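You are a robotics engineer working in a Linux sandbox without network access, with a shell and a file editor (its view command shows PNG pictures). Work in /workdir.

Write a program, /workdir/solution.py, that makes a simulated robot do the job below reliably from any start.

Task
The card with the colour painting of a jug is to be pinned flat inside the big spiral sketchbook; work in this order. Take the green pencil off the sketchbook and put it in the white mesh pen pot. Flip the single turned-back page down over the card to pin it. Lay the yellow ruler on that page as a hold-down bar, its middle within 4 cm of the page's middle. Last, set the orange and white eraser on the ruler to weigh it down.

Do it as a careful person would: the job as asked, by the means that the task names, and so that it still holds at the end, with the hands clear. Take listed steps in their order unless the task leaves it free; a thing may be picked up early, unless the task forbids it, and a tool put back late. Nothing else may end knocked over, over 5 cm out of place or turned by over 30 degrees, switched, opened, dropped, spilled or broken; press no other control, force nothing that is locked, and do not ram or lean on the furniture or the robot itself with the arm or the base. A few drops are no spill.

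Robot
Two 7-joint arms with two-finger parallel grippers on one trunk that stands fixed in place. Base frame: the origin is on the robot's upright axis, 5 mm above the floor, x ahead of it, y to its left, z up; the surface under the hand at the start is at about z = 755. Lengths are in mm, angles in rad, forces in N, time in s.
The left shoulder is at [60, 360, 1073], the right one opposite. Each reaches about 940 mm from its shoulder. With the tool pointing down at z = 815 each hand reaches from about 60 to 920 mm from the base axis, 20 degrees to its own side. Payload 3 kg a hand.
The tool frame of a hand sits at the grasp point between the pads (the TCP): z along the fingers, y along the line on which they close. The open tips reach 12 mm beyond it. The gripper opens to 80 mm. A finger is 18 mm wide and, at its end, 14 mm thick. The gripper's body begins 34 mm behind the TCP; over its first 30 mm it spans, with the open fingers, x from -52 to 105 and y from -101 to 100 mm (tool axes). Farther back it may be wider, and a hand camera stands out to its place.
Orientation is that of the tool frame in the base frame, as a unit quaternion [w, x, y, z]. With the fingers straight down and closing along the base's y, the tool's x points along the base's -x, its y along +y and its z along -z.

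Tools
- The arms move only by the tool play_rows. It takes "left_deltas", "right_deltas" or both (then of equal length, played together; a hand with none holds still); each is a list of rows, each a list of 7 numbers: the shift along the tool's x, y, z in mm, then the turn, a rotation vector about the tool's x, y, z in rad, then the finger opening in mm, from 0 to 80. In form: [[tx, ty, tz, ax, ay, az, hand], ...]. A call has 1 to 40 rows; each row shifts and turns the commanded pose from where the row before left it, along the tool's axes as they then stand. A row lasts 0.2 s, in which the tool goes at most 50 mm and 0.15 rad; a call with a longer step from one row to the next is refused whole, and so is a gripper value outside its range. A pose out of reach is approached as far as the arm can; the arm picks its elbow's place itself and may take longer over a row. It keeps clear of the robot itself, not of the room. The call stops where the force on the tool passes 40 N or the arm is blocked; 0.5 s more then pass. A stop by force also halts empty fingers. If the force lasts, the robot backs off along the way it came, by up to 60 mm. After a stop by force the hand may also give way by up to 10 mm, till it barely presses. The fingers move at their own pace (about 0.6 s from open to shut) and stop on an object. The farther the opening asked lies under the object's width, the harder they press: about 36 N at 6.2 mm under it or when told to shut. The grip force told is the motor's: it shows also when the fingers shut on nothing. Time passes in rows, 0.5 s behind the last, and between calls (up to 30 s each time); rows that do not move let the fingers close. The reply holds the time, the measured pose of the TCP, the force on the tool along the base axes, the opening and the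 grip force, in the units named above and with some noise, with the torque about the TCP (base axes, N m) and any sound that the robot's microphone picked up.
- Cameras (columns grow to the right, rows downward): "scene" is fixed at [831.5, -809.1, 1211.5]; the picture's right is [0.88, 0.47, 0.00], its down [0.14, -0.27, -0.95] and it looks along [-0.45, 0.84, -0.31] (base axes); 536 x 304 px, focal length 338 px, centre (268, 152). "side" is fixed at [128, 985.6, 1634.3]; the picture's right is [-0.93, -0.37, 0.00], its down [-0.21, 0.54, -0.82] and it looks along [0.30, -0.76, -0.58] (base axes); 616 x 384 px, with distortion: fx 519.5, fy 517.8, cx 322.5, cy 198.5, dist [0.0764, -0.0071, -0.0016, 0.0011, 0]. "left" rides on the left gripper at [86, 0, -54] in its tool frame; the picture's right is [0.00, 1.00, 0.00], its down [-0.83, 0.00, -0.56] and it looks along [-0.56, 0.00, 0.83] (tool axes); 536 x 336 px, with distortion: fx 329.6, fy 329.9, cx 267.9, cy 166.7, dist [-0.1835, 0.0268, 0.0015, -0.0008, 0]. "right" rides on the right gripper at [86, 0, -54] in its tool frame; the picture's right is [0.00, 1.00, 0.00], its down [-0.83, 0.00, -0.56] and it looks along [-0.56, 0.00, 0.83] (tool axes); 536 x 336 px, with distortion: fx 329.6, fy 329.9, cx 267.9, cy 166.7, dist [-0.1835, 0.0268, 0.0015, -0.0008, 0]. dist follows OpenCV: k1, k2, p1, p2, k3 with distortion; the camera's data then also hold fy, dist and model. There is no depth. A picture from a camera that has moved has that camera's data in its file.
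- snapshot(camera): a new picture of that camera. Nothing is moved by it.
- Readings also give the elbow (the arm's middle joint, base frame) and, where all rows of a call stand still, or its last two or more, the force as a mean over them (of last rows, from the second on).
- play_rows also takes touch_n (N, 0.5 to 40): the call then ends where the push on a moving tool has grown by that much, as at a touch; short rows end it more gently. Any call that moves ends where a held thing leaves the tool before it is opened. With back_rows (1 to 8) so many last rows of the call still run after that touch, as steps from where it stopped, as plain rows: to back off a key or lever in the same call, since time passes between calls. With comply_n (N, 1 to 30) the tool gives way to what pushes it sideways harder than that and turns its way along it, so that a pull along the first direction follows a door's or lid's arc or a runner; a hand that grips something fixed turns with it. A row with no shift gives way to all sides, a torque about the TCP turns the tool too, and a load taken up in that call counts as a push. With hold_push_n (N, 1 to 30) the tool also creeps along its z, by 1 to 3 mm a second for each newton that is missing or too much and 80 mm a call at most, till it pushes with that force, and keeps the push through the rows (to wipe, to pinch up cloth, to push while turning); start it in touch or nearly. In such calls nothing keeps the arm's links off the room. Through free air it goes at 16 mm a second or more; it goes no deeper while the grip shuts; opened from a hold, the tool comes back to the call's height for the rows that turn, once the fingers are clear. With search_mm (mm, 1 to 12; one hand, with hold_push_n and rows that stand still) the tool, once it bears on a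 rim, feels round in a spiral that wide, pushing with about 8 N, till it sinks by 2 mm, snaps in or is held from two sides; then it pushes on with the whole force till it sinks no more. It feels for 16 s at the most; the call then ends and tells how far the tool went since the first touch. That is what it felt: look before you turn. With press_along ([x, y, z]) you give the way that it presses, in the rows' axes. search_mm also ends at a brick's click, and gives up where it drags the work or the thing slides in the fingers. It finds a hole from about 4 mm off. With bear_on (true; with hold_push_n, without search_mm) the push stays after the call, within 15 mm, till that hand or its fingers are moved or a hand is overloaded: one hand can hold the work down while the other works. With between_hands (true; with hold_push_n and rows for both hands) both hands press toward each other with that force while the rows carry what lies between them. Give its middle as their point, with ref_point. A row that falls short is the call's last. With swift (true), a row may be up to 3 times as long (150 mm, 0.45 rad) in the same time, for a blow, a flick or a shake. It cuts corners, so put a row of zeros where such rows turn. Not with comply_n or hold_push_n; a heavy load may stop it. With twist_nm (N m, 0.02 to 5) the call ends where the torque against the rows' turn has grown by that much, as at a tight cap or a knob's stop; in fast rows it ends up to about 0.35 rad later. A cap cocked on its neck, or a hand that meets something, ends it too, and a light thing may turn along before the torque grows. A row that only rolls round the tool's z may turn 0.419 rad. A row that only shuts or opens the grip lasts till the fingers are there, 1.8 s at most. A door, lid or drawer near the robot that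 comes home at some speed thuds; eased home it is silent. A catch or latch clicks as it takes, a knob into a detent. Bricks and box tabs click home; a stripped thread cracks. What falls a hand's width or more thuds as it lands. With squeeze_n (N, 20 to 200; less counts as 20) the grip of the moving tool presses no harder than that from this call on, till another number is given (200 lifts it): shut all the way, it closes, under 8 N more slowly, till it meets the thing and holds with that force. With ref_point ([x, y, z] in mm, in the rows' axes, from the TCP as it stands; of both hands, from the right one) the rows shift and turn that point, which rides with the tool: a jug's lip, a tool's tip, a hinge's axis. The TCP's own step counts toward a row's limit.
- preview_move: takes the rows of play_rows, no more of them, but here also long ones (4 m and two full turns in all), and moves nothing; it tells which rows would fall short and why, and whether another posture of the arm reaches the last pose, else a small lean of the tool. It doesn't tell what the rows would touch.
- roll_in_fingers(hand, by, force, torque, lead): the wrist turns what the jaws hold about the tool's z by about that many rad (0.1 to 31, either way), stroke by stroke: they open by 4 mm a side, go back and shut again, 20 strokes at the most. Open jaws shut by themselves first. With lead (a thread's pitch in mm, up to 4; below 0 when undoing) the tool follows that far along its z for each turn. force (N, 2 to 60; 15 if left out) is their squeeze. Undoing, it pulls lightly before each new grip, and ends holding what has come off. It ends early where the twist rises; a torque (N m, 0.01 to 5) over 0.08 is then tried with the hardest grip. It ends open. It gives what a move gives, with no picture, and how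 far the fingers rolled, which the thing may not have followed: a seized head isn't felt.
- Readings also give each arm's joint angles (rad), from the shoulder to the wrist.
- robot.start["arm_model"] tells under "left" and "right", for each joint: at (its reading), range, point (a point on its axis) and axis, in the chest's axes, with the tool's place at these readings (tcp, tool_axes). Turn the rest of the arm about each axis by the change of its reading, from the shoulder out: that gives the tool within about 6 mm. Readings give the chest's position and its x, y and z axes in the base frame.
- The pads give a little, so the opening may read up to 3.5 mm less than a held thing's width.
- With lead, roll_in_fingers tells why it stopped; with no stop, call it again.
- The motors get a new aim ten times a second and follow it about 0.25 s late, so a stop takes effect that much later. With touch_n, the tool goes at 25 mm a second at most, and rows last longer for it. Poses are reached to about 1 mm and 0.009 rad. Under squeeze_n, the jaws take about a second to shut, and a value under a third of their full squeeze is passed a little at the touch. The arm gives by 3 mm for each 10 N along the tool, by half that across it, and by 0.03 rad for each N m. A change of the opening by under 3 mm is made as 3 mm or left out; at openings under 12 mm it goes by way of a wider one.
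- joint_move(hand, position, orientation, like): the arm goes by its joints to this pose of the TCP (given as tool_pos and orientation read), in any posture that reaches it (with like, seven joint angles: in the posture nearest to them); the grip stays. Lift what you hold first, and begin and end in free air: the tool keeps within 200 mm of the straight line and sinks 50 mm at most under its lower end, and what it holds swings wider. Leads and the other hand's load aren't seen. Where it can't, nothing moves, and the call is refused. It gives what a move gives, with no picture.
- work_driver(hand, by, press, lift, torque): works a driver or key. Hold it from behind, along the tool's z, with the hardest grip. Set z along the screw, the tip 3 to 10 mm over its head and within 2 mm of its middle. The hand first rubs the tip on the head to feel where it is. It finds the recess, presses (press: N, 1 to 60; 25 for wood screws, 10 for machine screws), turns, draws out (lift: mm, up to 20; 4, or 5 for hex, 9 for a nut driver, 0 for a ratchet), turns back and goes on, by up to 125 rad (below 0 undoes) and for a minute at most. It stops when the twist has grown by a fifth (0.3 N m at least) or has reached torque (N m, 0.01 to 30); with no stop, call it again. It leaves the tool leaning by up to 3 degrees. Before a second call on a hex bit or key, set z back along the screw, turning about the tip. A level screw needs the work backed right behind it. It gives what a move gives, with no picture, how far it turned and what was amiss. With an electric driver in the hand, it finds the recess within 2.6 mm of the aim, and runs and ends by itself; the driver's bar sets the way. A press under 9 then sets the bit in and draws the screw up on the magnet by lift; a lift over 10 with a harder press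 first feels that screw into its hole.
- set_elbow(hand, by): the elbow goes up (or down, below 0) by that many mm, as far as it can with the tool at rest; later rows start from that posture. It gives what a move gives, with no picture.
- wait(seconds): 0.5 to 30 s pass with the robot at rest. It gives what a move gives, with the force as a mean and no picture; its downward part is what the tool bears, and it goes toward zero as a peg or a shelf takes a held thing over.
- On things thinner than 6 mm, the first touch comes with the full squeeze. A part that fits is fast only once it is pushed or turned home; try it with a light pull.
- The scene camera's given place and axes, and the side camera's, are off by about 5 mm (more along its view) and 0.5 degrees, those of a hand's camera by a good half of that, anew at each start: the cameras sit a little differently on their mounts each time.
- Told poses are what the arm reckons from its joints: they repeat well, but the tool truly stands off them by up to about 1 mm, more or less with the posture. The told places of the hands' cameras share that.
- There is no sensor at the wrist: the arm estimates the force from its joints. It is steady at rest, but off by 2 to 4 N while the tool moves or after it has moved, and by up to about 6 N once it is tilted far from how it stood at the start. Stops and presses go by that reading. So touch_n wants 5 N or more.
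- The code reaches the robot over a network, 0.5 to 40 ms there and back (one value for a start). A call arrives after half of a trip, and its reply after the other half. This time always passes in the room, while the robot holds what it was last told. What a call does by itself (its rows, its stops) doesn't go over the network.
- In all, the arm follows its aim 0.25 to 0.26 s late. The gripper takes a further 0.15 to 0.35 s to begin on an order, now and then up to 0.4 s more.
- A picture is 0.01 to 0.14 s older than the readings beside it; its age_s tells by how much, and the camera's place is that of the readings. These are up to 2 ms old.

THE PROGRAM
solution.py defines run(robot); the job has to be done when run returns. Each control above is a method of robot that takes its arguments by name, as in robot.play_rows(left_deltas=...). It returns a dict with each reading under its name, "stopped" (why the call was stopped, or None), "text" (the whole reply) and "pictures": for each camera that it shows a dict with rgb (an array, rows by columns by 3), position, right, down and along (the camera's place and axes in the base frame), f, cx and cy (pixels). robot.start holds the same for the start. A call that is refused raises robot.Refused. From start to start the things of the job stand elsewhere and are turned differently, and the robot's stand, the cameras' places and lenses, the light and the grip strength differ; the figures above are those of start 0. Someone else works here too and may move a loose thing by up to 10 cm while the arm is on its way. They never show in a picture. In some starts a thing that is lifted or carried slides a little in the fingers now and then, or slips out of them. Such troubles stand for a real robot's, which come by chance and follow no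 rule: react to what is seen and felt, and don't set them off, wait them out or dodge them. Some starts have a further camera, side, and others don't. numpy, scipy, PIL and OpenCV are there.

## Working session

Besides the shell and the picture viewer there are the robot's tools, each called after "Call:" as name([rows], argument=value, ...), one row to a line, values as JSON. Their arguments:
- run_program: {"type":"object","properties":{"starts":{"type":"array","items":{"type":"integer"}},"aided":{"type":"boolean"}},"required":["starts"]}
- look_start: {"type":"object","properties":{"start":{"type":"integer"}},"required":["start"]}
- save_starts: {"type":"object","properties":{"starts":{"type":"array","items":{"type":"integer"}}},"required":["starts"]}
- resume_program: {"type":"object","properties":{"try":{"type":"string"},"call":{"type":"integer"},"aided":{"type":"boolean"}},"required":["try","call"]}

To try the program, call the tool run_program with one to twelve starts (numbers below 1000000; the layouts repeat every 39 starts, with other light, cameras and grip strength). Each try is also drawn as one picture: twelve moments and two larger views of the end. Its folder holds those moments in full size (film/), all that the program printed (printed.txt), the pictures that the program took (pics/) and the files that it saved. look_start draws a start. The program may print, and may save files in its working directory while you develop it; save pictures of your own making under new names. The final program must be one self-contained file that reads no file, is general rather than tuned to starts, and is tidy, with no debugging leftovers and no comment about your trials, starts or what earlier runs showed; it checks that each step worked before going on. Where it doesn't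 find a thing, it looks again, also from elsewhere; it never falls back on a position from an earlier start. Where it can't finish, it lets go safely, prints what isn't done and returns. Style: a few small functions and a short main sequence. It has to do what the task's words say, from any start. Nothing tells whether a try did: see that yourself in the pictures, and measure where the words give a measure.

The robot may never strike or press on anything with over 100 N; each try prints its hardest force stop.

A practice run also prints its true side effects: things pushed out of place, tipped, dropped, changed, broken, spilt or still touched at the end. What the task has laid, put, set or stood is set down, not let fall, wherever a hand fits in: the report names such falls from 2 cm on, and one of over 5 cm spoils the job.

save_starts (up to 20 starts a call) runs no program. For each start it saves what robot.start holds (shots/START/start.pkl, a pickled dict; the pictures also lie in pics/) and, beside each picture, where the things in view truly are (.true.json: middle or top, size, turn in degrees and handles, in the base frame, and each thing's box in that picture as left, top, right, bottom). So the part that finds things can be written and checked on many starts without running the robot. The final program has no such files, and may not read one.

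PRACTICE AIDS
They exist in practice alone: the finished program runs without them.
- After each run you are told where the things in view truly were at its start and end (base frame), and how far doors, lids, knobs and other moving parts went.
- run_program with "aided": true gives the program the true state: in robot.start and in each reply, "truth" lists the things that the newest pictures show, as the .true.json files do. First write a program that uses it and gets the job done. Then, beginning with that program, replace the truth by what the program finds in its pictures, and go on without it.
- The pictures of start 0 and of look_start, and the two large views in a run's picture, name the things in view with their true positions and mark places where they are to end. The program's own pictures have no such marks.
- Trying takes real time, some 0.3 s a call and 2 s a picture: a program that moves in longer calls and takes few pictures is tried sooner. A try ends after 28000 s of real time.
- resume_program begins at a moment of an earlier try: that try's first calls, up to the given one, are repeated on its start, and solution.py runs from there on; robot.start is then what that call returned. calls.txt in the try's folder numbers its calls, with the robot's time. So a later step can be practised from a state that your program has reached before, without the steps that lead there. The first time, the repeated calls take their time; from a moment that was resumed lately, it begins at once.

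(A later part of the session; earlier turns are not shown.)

```bash
cd /workdir; mkdir -p tools out; cat > tools/summ.py <<'E'
import json,pickle,glob,os,numpy as np
for s in sorted(int(x) for x in os.listdir('shots')):
    T={}
    for f in glob.glob(f'shots/{s}/pics/*.true.json'):
        for t in json.load(open(f))['things']: T[t['name']]=t
    st=pickle.load(open(f'shots/{s}/start.pkl','rb'))
    print('==',s,list(st['pictures']),st['left_tool_pos'],st['right_tool_pos'],st['chest position'],'scene',st['pictures']['scene']['position'],st['pictures']['scene']['f'],st['pictures']['scene']['rgb'].shape, st['pictures']['left']['f'],st['pictures']['left']['rgb'].shape)
    for n,t in T.items():
        if 'paint pan' in n: continue
        if 'pivot' in t: print('   ',n,t['centre'],'h',t['handles'],'ax',t['axis'],'piv',t['pivot'],t['now'])
        else: print('   ',n,t['centre'],t['size'],t['yaw'],t['tilt'],t['foot_top_z'])
E
python3 tools/summ.py | head -170
```

```text
== 0 ['scene', 'right', 'left', 'side'] [572.2, 326.6, 1190.2] [607.2, -220.4, 1154.8] [-0.0, -0.1, 1072.9] scene [ 831.5 -809.1 1211.5] 338.3 (304, 536, 3) 329.6 (336, 536, 3)
    pencil [455.0, 60.0, 772.0] [172.0, 8.0, 8.0] 85.0 0 [768.0, 775.0]
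    pen pot [748.0, 224.0, 804.0] [80.0, 80.0, 98.0] 3.0 0 [755.0, 853.0]
    top sketchbook page [516.0, -175.0, 817.0] h [[630.0, -286.0, 872.0]] ax [1.0, -0.08, 0.0] piv [525.0, -72.0, 765.0] 151.7
    ruler [341.0, -243.0, 757.0] [312.0, 34.0, 3.0] 84.0 0 [755.0, 758.0]
    spiral sketchbook [534.0, 38.0, 765.0] [240.0, 305.0, 19.0] 85.0 0 [755.0, 774.0]
    eraser [409.0, 278.0, 761.0] [62.0, 22.0, 12.0] -40.0 0 [755.0, 767.0]
    rinse cup [616.0, -244.0, 793.0] [72.0, 70.0, 75.0] 85.0 0 [755.0, 830.0]
== 1 ['scene', 'right', 'left', 'side'] [411.6, 419.0, 1212.9] [602.5, -78.3, 1146.2] [-0.0, 0.1, 1072.9] scene [1150.  -502.1 1230. ] 333.7 (304, 536, 3) 329.6 (336, 536, 3)
    pencil [406.0, 147.0, 776.0] [172.0, 8.0, 8.0] 96.0 0 [772.0, 780.0]
    pen pot [474.0, 563.0, 809.0] [80.0, 80.0, 98.0] 64.0 0 [760.0, 858.0]
    top sketchbook page [511.0, -72.0, 822.0] h [[645.0, -158.0, 876.0]] ax [0.99, 0.11, 0.0] piv [500.0, 31.0, 770.0] 151.7
    ruler [401.0, -274.0, 761.0] [312.0, 34.0, 3.0] -35.0 0 [760.0, 763.0]
    spiral sketchbook [487.0, 140.0, 769.0] [240.0, 305.0, 19.0] 96.0 0 [760.0, 779.0]
    eraser [322.0, 489.0, 766.0] [62.0, 22.0, 12.0] 78.0 0 [760.0, 771.0]
    rinse cup [623.0, -120.0, 798.0] [72.0, 70.0, 75.0] 96.0 0 [760.0, 835.0]
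== 2 ['scene', 'right', 'left', 'side'] [552.5, 201.8, 1155.1] [479.9, -186.5, 1170.8] [-0.1, 0.1, 1072.9] scene [1424.4  -54.9 1307.5] 400.5 (304, 536, 3) 329.6 (336, 536, 3)
    pencil [451.0, 4.0, 768.0] [172.0, 8.0, 8.0] 85.0 0 [764.0, 771.0]
    pen pot [815.0, 254.0, 800.0] [80.0, 80.0, 98.0] -76.0 0 [751.0, 849.0]
    top sketchbook page [510.0, -231.0, 813.0] h [[623.0, -343.0, 868.0]] ax [1.0, -0.09, 0.0] piv [519.0, -128.0, 761.0] 151.7
    ruler [386.0, -492.0, 753.0] [312.0, 34.0, 3.0] -32.0 0 [751.0, 754.0]
    spiral sketchbook [529.0, -18.0, 761.0] [240.0, 305.0, 19.0] 85.0 0 [751.0, 770.0]
    eraser [519.0, 306.0, 757.0] [62.0, 22.0, 12.0] 153.0 0 [751.0, 763.0]
    rinse cup [609.0, -301.0, 789.0] [72.0, 70.0, 75.0] 85.0 0 [751.0, 827.0]
    painted jug card [560.0, -15.0, 764.0] [105.0, 148.0, 1.0] 85.0 0 [764.0, 764.0]
== 3 ['scene', 'right', 'left', 'side'] [452.0, 338.9, 1187.6] [631.1, -190.3, 1184.8] [-0.1, -0.1, 1073.2] scene [ 136.2 -976.2 1411.2] 300.7 (304, 536, 3) 329.6 (336, 536, 3)
    pencil [498.0, 136.0, 776.0] [172.0, 8.0, 8.0] 93.0 0 [772.0, 780.0]
    pen pot [694.0, 376.0, 809.0] [80.0, 80.0, 98.0] 26.0 0 [760.0, 858.0]
    top sketchbook page [590.0, -89.0, 822.0] h [[717.0, -183.0, 877.0]] ax [1.0, 0.05, 0.0] piv [584.0, 14.0, 770.0] 151.7
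    ruler [485.0, -496.0, 761.0] [312.0, 34.0, 3.0] 50.0 0 [760.0, 763.0]
    spiral sketchbook [579.0, 125.0, 770.0] [240.0, 305.0, 19.0] 93.0 0 [760.0, 779.0]
    eraser [530.0, 488.0, 766.0] [62.0, 22.0, 12.0] 123.0 0 [760.0, 772.0]
    rinse cup [698.0, -144.0, 798.0] [72.0, 70.0, 75.0] 93.0 0 [760.0, 835.0]
    wash brush [773.0, -255.0, 763.0] [200.0, 9.0, 7.0] -172.0 0 [759.0, 768.0]
    round paint brush [782.0, -225.0, 763.0] [190.0, 8.0, 7.0] 175.0 1 [758.0, 768.0]
== 4 ['scene', 'right', 'left', 'side'] [530.0, 318.3, 1144.1] [494.5, -186.1, 1188.5] [0.1, -0.0, 1073.0] scene [1694.5 -748.5 1459.2] 417.6 (304, 536, 3) 329.6 (336, 536, 3)
    pencil [507.0, 82.0, 785.0] [172.0, 8.0, 8.0] 91.0 0 [782.0, 789.0]
    pen pot [890.0, 319.0, 818.0] [80.0, 80.0, 98.0] -73.0 0 [769.0, 867.0]
    top sketchbook page [591.0, -146.0, 831.0] h [[715.0, -245.0, 886.0]] ax [1.0, 0.02, 0.0] piv [589.0, -43.0, 779.0] 151.7
    ruler [522.0, -446.0, 771.0] [312.0, 34.0, 3.0] -47.0 0 [769.0, 772.0]
    spiral sketchbook [587.0, 68.0, 779.0] [240.0, 305.0, 19.0] 91.0 0 [769.0, 788.0]
    eraser [552.0, 311.0, 775.0] [62.0, 22.0, 12.0] 36.0 0 [769.0, 781.0]
    rinse cup [697.0, -205.0, 807.0] [72.0, 70.0, 75.0] 91.0 0 [769.0, 844.0]
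    painted jug card [617.0, 74.0, 782.0] [105.0, 148.0, 1.0] 91.0 0 [782.0, 782.0]
== 5 ['scene', 'right', 'left', 'side'] [467.1, 259.1, 1137.9] [587.0, -93.3, 1192.9] [-0.0, 0.0, 1072.9] scene [ 973.6 -982.9 1437.8] 417.6 (304, 536, 3) 329.6 (336, 536, 3)
    pencil [423.0, 115.0, 768.0] [172.0, 8.0, 8.0] 89.0 0 [765.0, 772.0]
    pen pot [724.0, 188.0, 801.0] [80.0, 80.0, 98.0] -169.0 0 [752.0, 850.0]
    top sketchbook page [498.0, -117.0, 814.0] h [[618.0, -220.0, 869.0]] ax [1.0, -0.02, 0.0] piv [500.0, -13.0, 762.0] 151.7
    ruler [406.0, -192.0, 754.0] [312.0, 34.0, 3.0] 139.0 0 [752.0, 755.0]
    spiral sketchbook [503.0, 97.0, 762.0] [240.0, 305.0, 19.0] 89.0 0 [752.0, 771.0]
    eraser [517.0, 505.0, 758.0] [62.0, 22.0, 12.0] -130.0 0 [752.0, 764.0]
    painted jug card [533.0, 102.0, 765.0] [105.0, 148.0, 1.0] 89.0 0 [765.0, 765.0]
    rinse cup [601.0, -180.0, 790.0] [72.0, 70.0, 75.0] 89.0 0 [752.0, 827.0]
== 6 ['scene', 'right', 'left', 'side'] [550.7, 338.1, 1155.2] [657.3, -152.4, 1178.1] [-0.1, -0.0, 1072.9] scene [ 142.3 -759.5 1295.1] 308.6 (304, 536, 3) 329.6 (336, 536, 3)
    pencil [482.0, 158.0, 777.0] [172.0, 8.0, 8.0] 96.0 0 [773.0, 781.0]
    pen pot [844.0, 436.0, 810.0] [80.0, 80.0, 98.0] 154.0 0 [761.0, 859.0]
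    top sketchbook page [585.0, -62.0, 823.0] h [[717.0, -149.0, 877.0]] ax [0.99, 0.1, 0.0] piv [574.0, 41.0, 770.0] 151.7
    ruler [434.0, -195.0, 762.0] [312.0, 34.0, 3.0] -89.0 0 [761.0, 764.0]
    spiral sketchbook [563.0, 151.0, 770.0] [240.0, 305.0, 19.0] 96.0 0 [761.0, 780.0]
    eraser [603.0, 430.0, 766.0] [62.0, 22.0, 12.0] -136.0 0 [761.0, 772.0]
    rinse cup [696.0, -111.0, 798.0] [72.0, 70.0, 75.0] 96.0 0 [761.0, 836.0]
    painted jug card [592.0, 160.0, 773.0] [105.0, 148.0, 1.0] 96.0 0 [773.0, 774.0]
    wash brush [777.0, -218.0, 764.0] [200.0, 9.0, 7.0] -169.0 0 [760.0, 768.0]
    round paint brush [784.0, -188.0, 764.0] [190.0, 8.0, 7.0] 178.0 1 [759.0, 769.0]
    travel journal [930.0, -317.0, 889.0] [155.0, 21.0, 220.0] 104.0 24 [775.0, 1003.0]
== 7 ['scene', 'right', 'left', 'side'] [522.8, 292.3, 1211.5] [548.3, -130.3, 1201.1] [0.1, -0.1, 1073.0] scene [ 196.2 -992.9 1275.6] 322.7 (304, 536, 3) 329.6 (336, 536, 3)
    pencil [407.0, 110.0, 783.0] [172.0, 8.0, 8.0] 96.0 0 [779.0, 787.0]
    pen pot [742.0, 415.0, 815.0] [80.0, 80.0, 98.0] -135.0 0 [766.0, 864.0]
    top sketchbook page [511.0, -109.0, 829.0] h [[644.0, -196.0, 883.0]] ax [0.99, 0.11, 0.0] piv [500.0, -6.0, 776.0] 151.7
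    ruler [421.0, -424.0, 768.0] [312.0, 34.0, 3.0] -47.0 0 [766.0, 769.0]
    spiral sketchbook [488.0, 103.0, 776.0] [240.0, 305.0, 19.0] 96.0 0 [766.0, 786.0]
    eraser [623.0, 370.0, 772.0] [62.0, 22.0, 12.0] -141.0 0 [766.0, 778.0]
    rinse cup [622.0, -158.0, 804.0] [72.0, 70.0, 75.0] 96.0 0 [766.0, 842.0]
== 8 ['scene', 'right', 'left', 'side'] [450.2, 297.5, 1132.6] [558.7, -116.0, 1169.5] [0.3, -0.2, 1072.9] scene [ 163.9 -715.4 1276.3] 333.6 (304, 536, 3) 329.6 (336, 536, 3)
    pencil [464.0, 80.0, 772.0] [172.0, 8.0, 8.0] 94.0 0 [768.0, 776.0]
    pen pot [449.0, 415.0, 804.0] [80.0, 80.0, 98.0] -2.0 0 [755.0, 853.0]
    top sketchbook page [560.0, -144.0, 817.0] h [[689.0, -236.0, 872.0]] ax [1.0, 0.07, 0.0] piv [553.0, -41.0, 765.0] 151.7
    ruler [461.0, -217.0, 757.0] [312.0, 34.0, 3.0] -10.0 0 [755.0, 758.0]
    spiral sketchbook [545.0, 70.0, 765.0] [240.0, 305.0, 19.0] 94.0 0 [755.0, 775.0]
    eraser [672.0, 379.0, 761.0] [62.0, 22.0, 12.0] 169.0 0 [755.0, 767.0]
    rinse cup [668.0, -197.0, 793.0] [72.0, 70.0, 75.0] 94.0 0 [755.0, 831.0]
    painted jug card [575.0, 77.0, 768.0] [105.0, 148.0, 1.0] 94.0 0 [768.0, 768.0]
== 9 ['scene', 'right', 'left', 'side'] [606.1, 234.9, 1137.7] [568.9, -297.6, 1203.9] [0.0, -0.1, 1073.0] scene [  246.9 -1059.8  1148.9] 320.6 (304, 536, 3) 329.6 (336, 536, 3)
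    pencil [418.0, 40.0, 777.0] [172.0, 8.0, 8.0] 87.0 0 [773.0, 780.0]
    pen pot [678.0, 280.0, 809.0] [80.0, 80.0, 98.0] 22.0 0 [760.0, 858.0]
    top sketchbook page [486.0, -193.0, 822.0] h [[603.0, -300.0, 877.0]] ax [1.0, -0.05, 0.0] piv [492.0, -90.0, 770.0] 151.7
    ruler [358.0, -532.0, 762.0] [312.0, 34.0, 3.0] 177.0 0 [760.0, 763.0]
    spiral sketchbook [497.0, 20.0, 770.0] [240.0, 305.0, 19.0] 87.0 0 [760.0, 779.0]
    eraser [555.0, 333.0, 766.0] [62.0, 22.0, 12.0] -146.0 0 [760.0, 772.0]
    rinse cup [588.0, -259.0, 798.0] [72.0, 70.0, 75.0] 87.0 0 [760.0, 835.0]
    painted jug card [528.0, 24.0, 773.0] [105.0, 148.0, 1.0] 87.0 0 [773.0, 773.0]
    travel journal [788.0, -499.0, 889.0] [155.0, 21.0, 220.0] 95.0 24 [775.0, 1002.0]
== 10 ['scene', 'right', 'left', 'side'] [647.0, 266.9, 1185.5] [575.5, -367.4, 1152.4] [0.1, 0.1, 1072.9] scene [  224.3 -1031.7  1328.3] 290.6 (304, 536, 3) 329.6 (336, 536, 3)
    pencil [435.0, -5.0, 780.0] [172.0, 8.0, 8.0] 84.0 0 [776.0, 784.0]
    pen pot [791.0, 265.0, 813.0] [80.0, 80.0, 98.0] 0.0 0 [764.0, 862.0]
    top sketchbook page [491.0, -241.0, 826.0] h [[603.0, -354.0, 880.0]] ax [0.99, -0.1, 0.0] piv [502.0, -138.0, 773.0] 151.7
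    ruler [368.0, -499.0, 765.0] [312.0, 34.0, 3.0] 24.0 0 [764.0, 767.0]
    spiral sketchbook [513.0, -28.0, 773.0] [240.0, 305.0, 19.0] 84.0 0 [764.0, 783.0]
    eraser [576.0, 281.0, 770.0] [62.0, 22.0, 12.0] 27.0 0 [764.0, 775.0]
    rinse cup [589.0, -312.0, 801.0] [72.0, 70.0, 75.0] 84.0 0 [764.0, 839.0]
    travel journal [777.0, -562.0, 892.0] [155.0, 21.0, 220.0] 92.0 24 [778.0, 1006.0]
    wash brush [647.0, -434.0, 767.0] [200.0, 9.0, 7.0] 179.0 0 [763.0, 771.0]
    round paint brush [660.0, -405.0, 767.0] [190.0, 8.0, 7.0] 166.0 1 [762.0, 772.0]
== 11 ['scene', 'right', 'left', 'side'] [519.3, 382.6, 1222.9] [516.3, -99.4, 1228.8] [0.1, -0.0, 1073.0] scene [   66.2 -1212.3  1537.8] 417.6 (304, 536, 3) 329.6 (336, 536, 3)
    pencil [448.0, 101.0, 781.0] [172.0, 8.0, 8.0] 96.0 0 [778.0, 785.0]
    pen pot [474.0, 553.0, 814.0] [80.0, 80.0, 98.0] 32.0 0 [765.0, 863.0]
    top sketchbook page [550.0, -119.0, 827.0] h [[682.0, -207.0, 882.0]] ax [0.99, 0.1, 0.0] piv [540.0, -16.0, 775.0] 151.7
    ruler [549.0, -341.0, 767.0] [312.0, 34.0, 3.0] 102.0 0 [765.0, 768.0]
    spiral sketchbook [529.0, 94.0, 775.0] [240.0, 305.0, 19.0] 96.0 0 [765.0, 784.0]
    eraser [387.0, 318.0, 771.0] [62.0, 22.0, 12.0] 92.0 0 [765.0, 777.0]
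== 12 ['scene', 'right', 'left', 'side'] [483.0, 295.8, 1197.6] [575.9, -263.8, 1155.1] [0.1, -0.0, 1073.0] scene [ 991.8 -713.6 1205.2] 309.6 (304, 536, 3) 329.6 (336, 536, 3)
    pencil [464.0, 42.0, 776.0] [172.0, 8.0, 8.0] 89.0 0 [772.0, 780.0]
    pen pot [743.0, 415.0, 809.0] [80.0, 80.0, 98.0] 18.0 0 [760.0, 858.0]
    top sketchbook page [540.0, -188.0, 822.0] h [[661.0, -291.0, 876.0]] ax [1.0, -0.02, 0.0] piv [542.0, -85.0, 769.0] 151.7
    ruler [421.0, -288.0, 761.0] [312.0, 34.0, 3.0] 25.0 0 [760.0, 763.0]
    spiral sketchbook [544.0, 26.0, 769.0] [240.0, 305.0, 19.0] 89.0 0 [760.0, 779.0]
    eraser [501.0, 228.0, 765.0] [62.0, 22.0, 12.0] -117.0 0 [760.0, 771.0]
    rinse cup [644.0, -251.0, 797.0] [72.0, 70.0, 75.0] 89.0 0 [760.0, 835.0]
    wash brush [712.0, -367.0, 763.0] [200.0, 9.0, 7.0] -176.0 0 [759.0, 767.0]
    round paint brush [723.0, -337.0, 763.0] [190.0, 8.0, 7.0] 171.0 1 [758.0, 768.0]
== 13 ['scene', 'right', 'left', 'side'] [475.3, 207.5, 1216.6] [591.6, -114.3, 1171.0] [0.0, 0.1, 1073.0] scene [1280.8 -139.6 1155.7] 337.1 (304, 536, 3) 329.6 (336, 536, 3)
    pencil [421.0, 36.0, 779.0] [172.0, 8.0, 8.0] 88.0 0 [775.0, 783.0]
    pen pot [451.0, 461.0, 812.0] [80.0, 80.0, 98.0] 100.0 0 [763.0, 861.0]
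    top sketchbook page [492.0, -196.0, 825.0] h [[610.0, -302.0, 880.0]] ax [1.0, -0.04, 0.0] piv [496.0, -93.0, 773.0] 151.7
    ruler [471.0, -183.0, 764.0] [312.0, 34.0, 3.0] -1.0 0 [763.0, 766.0]
    spiral sketchbook [500.0, 18.0, 773.0] [240.0, 305.0, 19.0] 88.0 0 [763.0, 782.0]
    eraser [565.0, 347.0, 769.0] [62.0, 22.0, 12.0] 151.0 0 [763.0, 775.0]
    rinse cup [594.0, -261.0, 801.0] [72.0, 70.0, 75.0] 88.0 0 [763.0, 838.0]
    painted jug card [531.0, 22.0, 776.0] [105.0, 148.0, 1.0] 88.0 0 [775.0, 776.0]
== 14 ['scene', 'right', 'left', 'side'] [451.2, 373.1, 1197.5] [576.4, -148.2, 1207.1] [-0.1, 0.0, 1073.0] scene [1359.6  501.8 1162.8] 402.7 (304, 536, 3) 329.6 (336, 536, 3)
    pencil [459.0, 132.0, 781.0] [172.0, 8.0, 8.0] 91.0 0 [777.0, 785.0]
    pen pot [529.0, 405.0, 814.0] [80.0, 80.0, 98.0] 84.0 0 [765.0, 863.0]
    top sketchbook page [543.0, -96.0, 827.0] h [[668.0, -194.0, 881.0]] ax [1.0, 0.02, 0.0] piv [541.0, 8.0, 774.0] 151.7
    ruler [509.0, -395.0, 766.0] [312.0, 34.0, 3.0] 88.0 0 [765.0, 768.0]
    spiral sketchbook [539.0, 118.0, 774.0] [240.0, 305.0, 19.0] 91.0 0 [765.0, 784.0]
    eraser [539.0, 512.0, 770.0] [62.0, 22.0, 12.0] -100.0 0 [765.0, 776.0]
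    rinse cup [649.0, -154.0, 802.0] [72.0, 70.0, 75.0] 91.0 0 [765.0, 840.0]
== 15 ['scene', 'right', 'left', 'side'] [430.5, 307.6, 1179.8] [663.5, -220.9, 1193.7] [-0.1, -0.0, 1073.1] scene [1399.5  257.1 1334.7] 392.8 (304, 536, 3) 329.6 (336, 536, 3)
    pencil [431.0, 94.0, 774.0] [172.0, 8.0, 8.0] 94.0 0 [770.0, 777.0]
    pen pot [776.0, 406.0, 806.0] [80.0, 80.0, 98.0] -86.0 0 [757.0, 855.0]
    top sketchbook page [526.0, -129.0, 819.0] h [[655.0, -221.0, 874.0]] ax [1.0, 0.07, 0.0] piv [519.0, -26.0, 767.0] 151.7
    ruler [450.0, -309.0, 759.0] [312.0, 34.0, 3.0] 65.0 0 [757.0, 760.0]
    spiral sketchbook [511.0, 85.0, 767.0] [240.0, 305.0, 19.0] 94.0 0 [757.0, 776.0]
    eraser [332.0, 482.0, 763.0] [62.0, 22.0, 12.0] 62.0 0 [757.0, 769.0]
    rinse cup [635.0, -182.0, 795.0] [72.0, 70.0, 75.0] 94.0 0 [757.0, 832.0]
    travel journal [862.0, -396.0, 886.0] [155.0, 21.0, 220.0] 102.0 24 [772.0, 999.0]
    round paint brush [721.0, -262.0, 761.0] [190.0, 8.0, 7.0] 176.0 1 [755.0, 766.0]
== 16 ['scene', 'right', 'left', 'side'] [503.1, 203.2, 1132.9] [626.5, -225.1, 1211.0] [0.0, 0.1, 1072.8] scene [ 763.7 -953.1 1173.3] 307.1 (304, 536, 3) 329.6 (336, 536, 3)
    pencil [514.0, 56.0, 766.0] [172.0, 8.0, 8.0] 84.0 0 [763.0, 770.0]
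    pen pot [829.0, 305.0, 799.0] [80.0, 80.0, 98.0] -33.0 0 [750.0, 848.0]
    top sketchbook page [571.0, -180.0, 812.0] h [[683.0, -292.0, 867.0]] ax [1.0, -0.1, 0.0] piv [581.0, -77.0, 760.0] 151.7
    ruler [436.0, -400.0, 752.0] [312.0, 34.0, 3.0] -170.0 0 [750.0, 753.0]
    spiral sketchbook [592.0, 33.0, 760.0] [240.0, 305.0, 19.0] 84.0 0 [750.0, 769.0]
    eraser [509.0, 300.0, 756.0] [62.0, 22.0, 12.0] 120.0 0 [750.0, 762.0]
    painted jug card [623.0, 35.0, 763.0] [105.0, 148.0, 1.0] 84.0 0 [763.0, 763.0]
    rinse cup [669.0, -251.0, 788.0] [72.0, 70.0, 75.0] 84.0 0 [750.0, 825.0]
== 17 ['scene', 'right', 'left', 'side'] [496.9, 296.5, 1176.3] [624.0, -280.1, 1221.3] [-0.0, -0.1, 1072.9] scene [ 128.9 -925.5 1179.3] 303.0 (304, 536, 3) 329.6 (336, 536, 3)
    pencil [499.0, 89.0, 768.0] [172.0, 8.0, 8.0] 86.0 0 [764.0, 772.0]
    pen pot [657.0, 260.0, 801.0] [80.0, 80.0, 98.0] 1.0 0 [752.0, 850.0]
    top sketchbook page [564.0, -146.0, 814.0] h [[680.0, -254.0, 868.0]] ax [1.0, -0.07, 0.0] piv [571.0, -42.0, 761.0] 151.7
    ruler [440.0, -439.0, 753.0] [312.0, 34.0, 3.0] -176.0 0 [752.0, 755.0]
    spiral sketchbook [578.0, 68.0, 761.0] [240.0, 305.0, 19.0] 86.0 0 [752.0, 771.0]
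    eraser [575.0, 407.0, 757.0] [62.0, 22.0, 12.0] 64.0 0 [752.0, 763.0]
    rinse cup [665.0, -213.0, 789.0] [72.0, 70.0, 75.0] 86.0 0 [752.0, 827.0]
== 18 ['scene', 'right', 'left', 'side'] [581.8, 313.1, 1158.6] [652.0, -128.8, 1195.9] [0.0, -0.0, 1073.2] scene [ 852.7 -830.1 1343.5] 327.5 (304, 536, 3) 329.6 (336, 536, 3)
    pencil [422.0, 94.0, 774.0] [172.0, 8.0, 8.0] 86.0 0 [770.0, 778.0]
    pen pot [466.0, 461.0, 807.0] [80.0, 80.0, 98.0] -152.0 0 [758.0, 856.0]
    top sketchbook page [485.0, -141.0, 820.0] h [[600.0, -250.0, 874.0]] ax [1.0, -0.07, 0.0] piv [493.0, -37.0, 768.0] 151.7
    ruler [320.0, -364.0, 759.0] [312.0, 34.0, 3.0] -63.0 0 [758.0, 761.0]
    spiral sketchbook [501.0, 73.0, 767.0] [240.0, 305.0, 19.0] 86.0 0 [758.0, 777.0]Traceback (most recent call last):
  File "/workdir/tools/summ.py", line 11, in <module>
    else: print('   ',n,t['centre'],t['size'],t['yaw'],t['tilt'],t['foot_top_z'])
          ~~~~~^^^^^^^^^^^^^^^^^^^^^^^^^^^^^^^^^^^^^^^^^^^^^^^^^^^^^^^^^^^^^^^^^^
BrokenPipeError: [Errno 32] Broken pipe
```

```bash
cd /workdir; cat > tools/common.py <<'E'
import json,pickle,glob,os,numpy as np
def truth(s):
    T={}
    for f in glob.glob(f'/workdir/shots/{s}/pics/*.true.json'):
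        for t in json.load(open(f))['things']: T[t['name']]=t
    return T
def start(s): return pickle.load(open(f'/workdir/shots/{s}/start.pkl','rb'))
E
cat > tools/plan.py <<'E'
import sys; sys.path.insert(0,'tools')
from common import *
import cv2
tiles=[]
names=set()
for s in range(39):
    T=truth(s); names|=set(T)
    im=np.full((200,300,3),255,np.uint8)
    def P(p): return (int((750-p[1])/5),int((1100-p[0])/5))
    def rect(c,L,W,yaw,col):
        a=np.radians(yaw);u=np.array([np.cos(a),np.sin(a)]);v=np.array([-u[1],u[0]]);c=np.array(c[:2])
        cv2.polylines(im,[np.array([P(c+i*u*L/2+j*v*W/2) for i,j in[(1,1),(1,-1),(-1,-1),(-1,1)]])],True,col,1,cv2.LINE_AA)
    for n,t in T.items():
        if 'size' in t:
            col={'ruler':(0,160,220),'pencil':(0,160,0),'eraser':(0,0,255),'pen pot':(255,0,0)}.get(n,(120,120,120))
            rect(t['centre'],t['size'][0],t['size'][1],t['yaw'],col)
        else:
            rect(t['centre'],205,300,T['spiral sketchbook']['yaw'],(200,0,200))
    cv2.putText(im,str(s),(3,15),0,0.5,(0,0,0))
    cv2.rectangle(im,(0,0),(299,199),(0,0,0))
    tiles.append(im)
    r=T.get('ruler');e=T.get('eraser');p=T.get('pen pot');b=T['spiral sketchbook']
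    print(s,'side' in start(s)['pictures'],'book',b['centre'],b['yaw'],'ruler',r and (r['centre'],r['yaw']),'er',e and (e['centre'][:2],e['yaw']),'pot',p and p['centre'][:2])
tiles.append(tiles[0]*0)
cv2.imwrite('out/plans.png',np.vstack([np.hstack(tiles[i*5:i*5+5]) for i in range(8)]))
print(names)
E
python3 tools/plan.py
```

```text
0 True book [534.0, 38.0, 765.0] 85.0 ruler ([341.0, -243.0, 757.0], 84.0) er ([409.0, 278.0], -40.0) pot [748.0, 224.0]
1 True book [487.0, 140.0, 769.0] 96.0 ruler ([401.0, -274.0, 761.0], -35.0) er ([322.0, 489.0], 78.0) pot [474.0, 563.0]
2 True book [529.0, -18.0, 761.0] 85.0 ruler ([386.0, -492.0, 753.0], -32.0) er ([519.0, 306.0], 153.0) pot [815.0, 254.0]
3 True book [579.0, 125.0, 770.0] 93.0 ruler ([485.0, -496.0, 761.0], 50.0) er ([530.0, 488.0], 123.0) pot [694.0, 376.0]
4 True book [587.0, 68.0, 779.0] 91.0 ruler ([522.0, -446.0, 771.0], -47.0) er ([552.0, 311.0], 36.0) pot [890.0, 319.0]
5 True book [503.0, 97.0, 762.0] 89.0 ruler ([406.0, -192.0, 754.0], 139.0) er ([517.0, 505.0], -130.0) pot [724.0, 188.0]
6 True book [563.0, 151.0, 770.0] 96.0 ruler ([434.0, -195.0, 762.0], -89.0) er ([603.0, 430.0], -136.0) pot [844.0, 436.0]
7 True book [488.0, 103.0, 776.0] 96.0 ruler ([421.0, -424.0, 768.0], -47.0) er ([623.0, 370.0], -141.0) pot [742.0, 415.0]
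8 True book [545.0, 70.0, 765.0] 94.0 ruler ([461.0, -217.0, 757.0], -10.0) er ([672.0, 379.0], 169.0) pot [449.0, 415.0]
9 True book [497.0, 20.0, 770.0] 87.0 ruler ([358.0, -532.0, 762.0], 177.0) er ([555.0, 333.0], -146.0) pot [678.0, 280.0]
10 True book [513.0, -28.0, 773.0] 84.0 ruler ([368.0, -499.0, 765.0], 24.0) er ([576.0, 281.0], 27.0) pot [791.0, 265.0]
11 True book [529.0, 94.0, 775.0] 96.0 ruler ([549.0, -341.0, 767.0], 102.0) er ([387.0, 318.0], 92.0) pot [474.0, 553.0]
12 True book [544.0, 26.0, 769.0] 89.0 ruler ([421.0, -288.0, 761.0], 25.0) er ([501.0, 228.0], -117.0) pot [743.0, 415.0]
13 True book [500.0, 18.0, 773.0] 88.0 ruler ([471.0, -183.0, 764.0], -1.0) er ([565.0, 347.0], 151.0) pot [451.0, 461.0]
14 True book [539.0, 118.0, 774.0] 91.0 ruler ([509.0, -395.0, 766.0], 88.0) er ([539.0, 512.0], -100.0) pot [529.0, 405.0]
15 True book [511.0, 85.0, 767.0] 94.0 ruler ([450.0, -309.0, 759.0], 65.0) er ([332.0, 482.0], 62.0) pot [776.0, 406.0]
16 True book [592.0, 33.0, 760.0] 84.0 ruler ([436.0, -400.0, 752.0], -170.0) er ([509.0, 300.0], 120.0) pot [829.0, 305.0]
17 True book [578.0, 68.0, 761.0] 86.0 ruler ([440.0, -439.0, 753.0], -176.0) er ([575.0, 407.0], 64.0) pot [657.0, 260.0]
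18 True book [501.0, 73.0, 767.0] 86.0 ruler ([320.0, -364.0, 759.0], -63.0) er ([590.0, 465.0], -25.0) pot [466.0, 461.0]
19 True book [535.0, 86.0, 774.0] 96.0 ruler ([457.0, -208.0, 766.0], -155.0) er ([518.0, 503.0], -105.0) pot [532.0, 305.0]
20 True book [512.0, 97.0, 776.0] 91.0 ruler ([446.0, -349.0, 768.0], 86.0) er ([540.0, 537.0], -146.0) pot [577.0, 427.0]
21 True book [587.0, 0.0, 768.0] 95.0 ruler ([499.0, -423.0, 760.0], 39.0) er ([555.0, 381.0], -118.0) pot [846.0, 97.0]
22 True book [527.0, 30.0, 769.0] 89.0 ruler ([430.0, -565.0, 760.0], 81.0) er ([709.0, 247.0], 137.0) pot [565.0, 297.0]
23 True book [578.0, 64.0, 773.0] 85.0 ruler ([469.0, -371.0, 764.0], -116.0) er ([631.0, 403.0], 180.0) pot [467.0, 375.0]
24 True book [495.0, 107.0, 769.0] 92.0 ruler ([399.0, -375.0, 761.0], 173.0) er ([393.0, 538.0], -30.0) pot [732.0, 267.0]
25 True book [547.0, 127.0, 776.0] 87.0 ruler ([345.0, -365.0, 768.0], 88.0) er ([476.0, 568.0], -159.0) pot [870.0, 327.0]
26 True book [462.0, -2.0, 764.0] 92.0 ruler ([360.0, -484.0, 756.0], -27.0) er ([303.0, 244.0], 101.0) pot [573.0, 488.0]
27 True book [532.0, 35.0, 773.0] 84.0 ruler ([388.0, -503.0, 765.0], -82.0) er ([548.0, 473.0], 60.0) pot [547.0, 260.0]
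28 True book [520.0, 42.0, 771.0] 87.0 ruler ([377.0, -270.0, 763.0], 34.0) er ([632.0, 363.0], -13.0) pot [747.0, 243.0]
29 True book [507.0, 76.0, 773.0] 85.0 ruler ([324.0, -257.0, 765.0], -77.0) er ([443.0, 254.0], -170.0) pot [764.0, 292.0]
30 True book [508.0, 51.0, 774.0] 89.0 ruler ([389.0, -340.0, 766.0], -25.0) er ([447.0, 240.0], 141.0) pot [842.0, 378.0]
31 True book [544.0, 70.0, 777.0] 94.0 ruler ([436.0, -442.0, 769.0], -121.0) er ([484.0, 329.0], -144.0) pot [626.0, 268.0]
32 True book [594.0, 22.0, 776.0] 91.0 ruler ([477.0, -530.0, 768.0], 35.0) er ([449.0, 221.0], -108.0) pot [571.0, 403.0]
33 True book [578.0, 74.0, 779.0] 89.0 ruler ([529.0, -357.0, 771.0], 81.0) er ([596.0, 229.0], 169.0) pot [470.0, 452.0]
34 True book [567.0, 102.0, 770.0] 94.0 ruler ([570.0, -356.0, 762.0], -71.0) er ([606.0, 278.0], -21.0) pot [635.0, 529.0]
35 True book [502.0, 118.0, 771.0] 92.0 ruler ([364.0, -233.0, 763.0], -113.0) er ([335.0, 436.0], -157.0) pot [747.0, 330.0]
36 True book [554.0, 122.0, 775.0] 93.0 ruler ([544.0, -298.0, 767.0], 87.0) er ([642.0, 523.0], 150.0) pot [471.0, 509.0]
37 True book [503.0, 64.0, 768.0] 91.0 ruler ([466.0, -458.0, 759.0], 101.0) er ([507.0, 487.0], -121.0) pot [432.0, 346.0]
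38 True book [504.0, -34.0, 776.0] 83.0 ruler ([381.0, -457.0, 768.0], -126.0) er ([387.0, 182.0], 109.0) pot [788.0, 307.0]
{'used sap green paint pan', 'used sienna paint pan', 'used rose red paint pan', 'pen pot', 'used sepia paint pan', 'spiral sketchbook', 'used black paint pan', 'wash brush', 'used turquoise paint pan', 'used deep green paint pan', 'used slate paint pan', 'travel journal', 'used olive paint pan', 'top sketchbook page', 'used sky blue paint pan', 'used cobalt paint pan', 'pencil', 'eraser', 'round paint brush', 'used mint green paint pan', 'used indigo paint pan', 'used umber paint pan', 'ruler', 'painted jug card', 'rinse cup', 'used teal paint pan'}
```

View /workdir/out/plans.png

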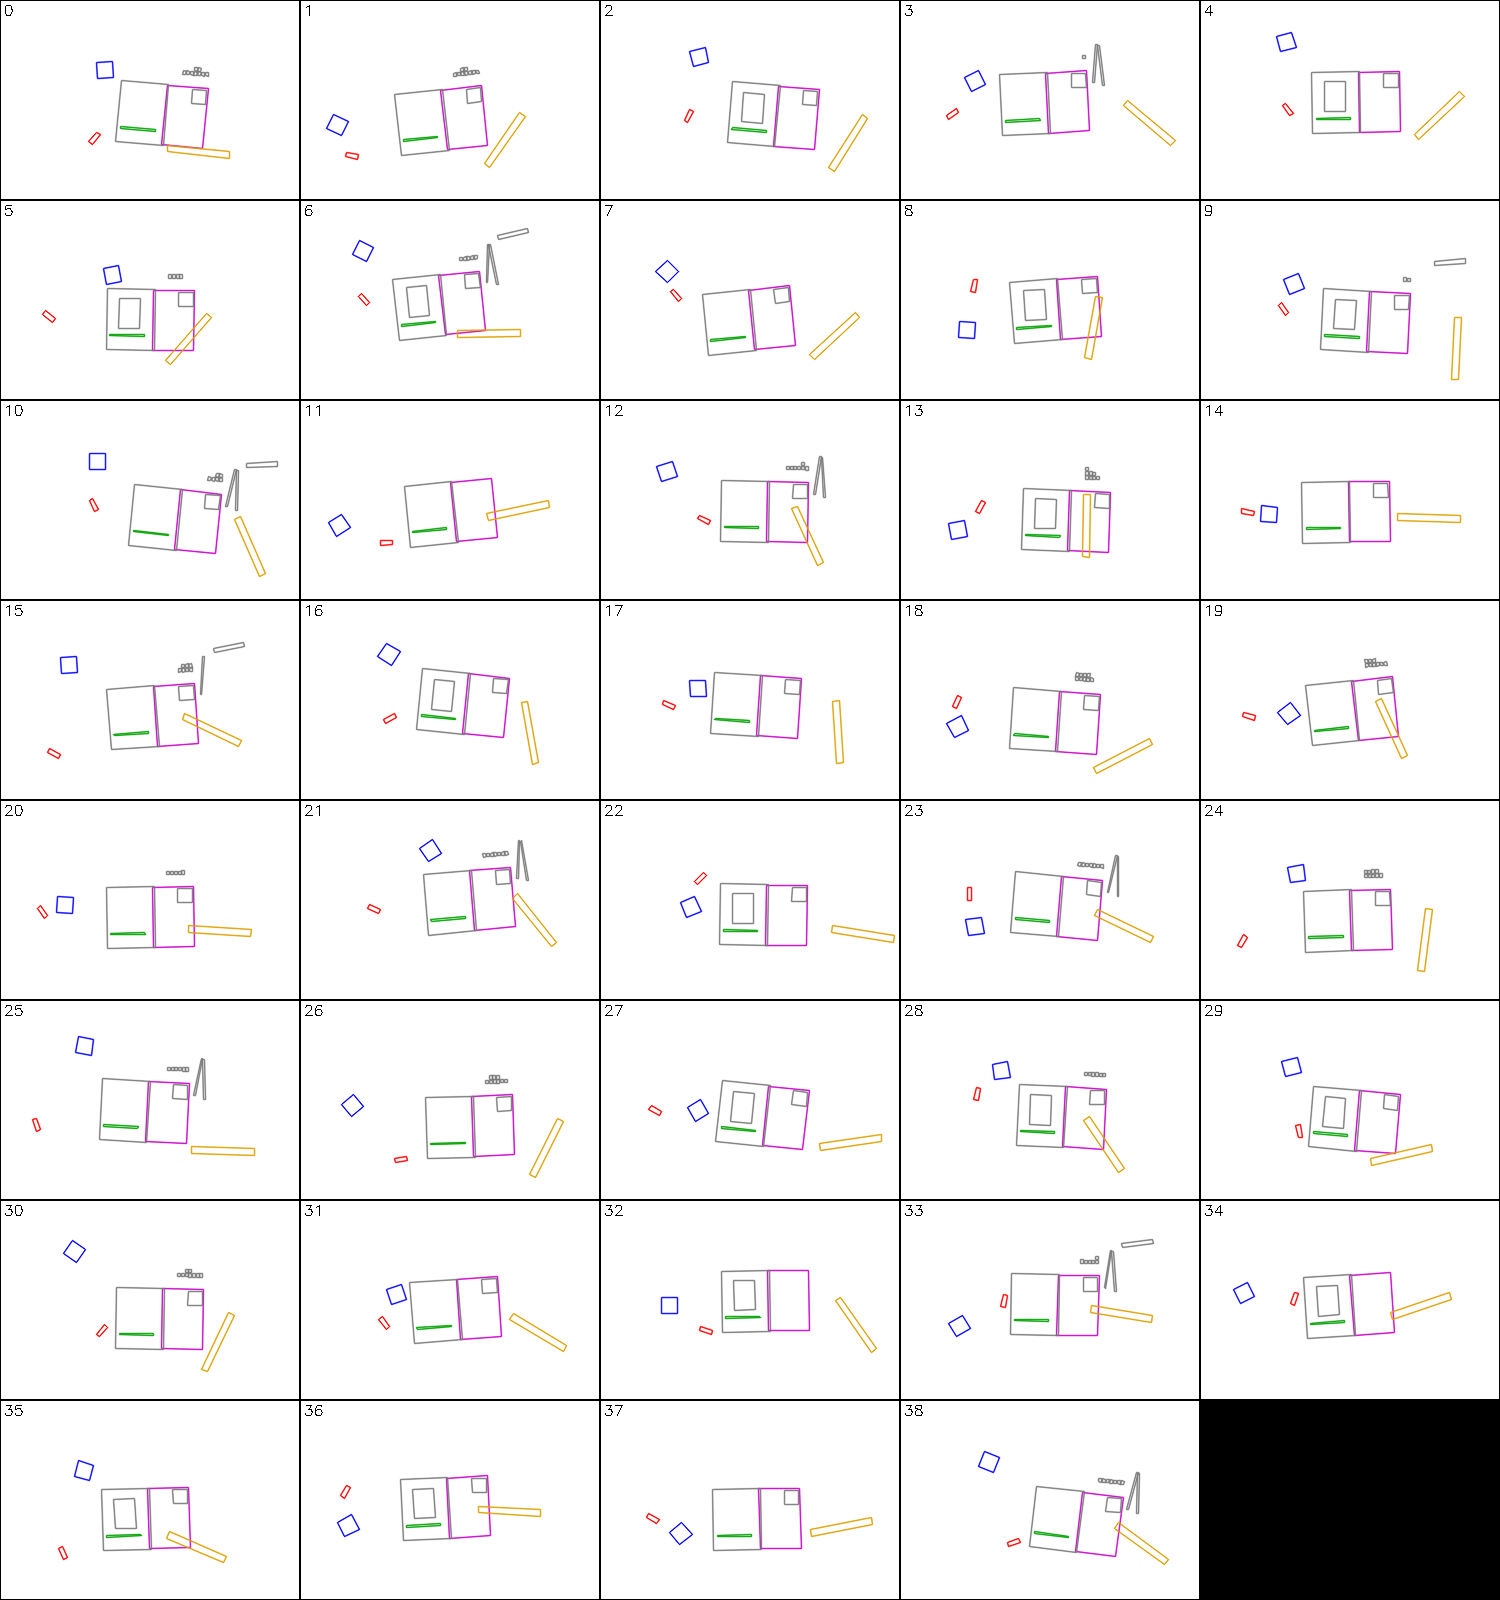

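```bash
cd /workdir; cat > tools/mont.py <<'E'
import sys; sys.path.insert(0,'tools')
from common import *
import cv2
cam=sys.argv[1]; ss=[int(x) for x in sys.argv[2].split(',')]; cols=int(sys.argv[3])
t=[]
for s in ss:
    p=start(s)['pictures'].get(cam)
    im=p['rgb'][:,:,::-1].copy(); cv2.putText(im,str(s),(3,15),0,0.5,(0,255,0)); t.append(im)
while len(t)%cols: t.append(t[0]*0)
cv2.imwrite('out/m.png',np.vstack([np.hstack(t[i:i+cols]) for i in range(0,len(t),cols)]))
E
python3 tools/mont.py scene 0,1,2,3,4,5,6,7,8,13,14,15 3; cp out/m.png out/m1.png; python3 tools/mont.py side 0,1,2,3,4,5,6,7,8 3
```

```text
(no output)
```

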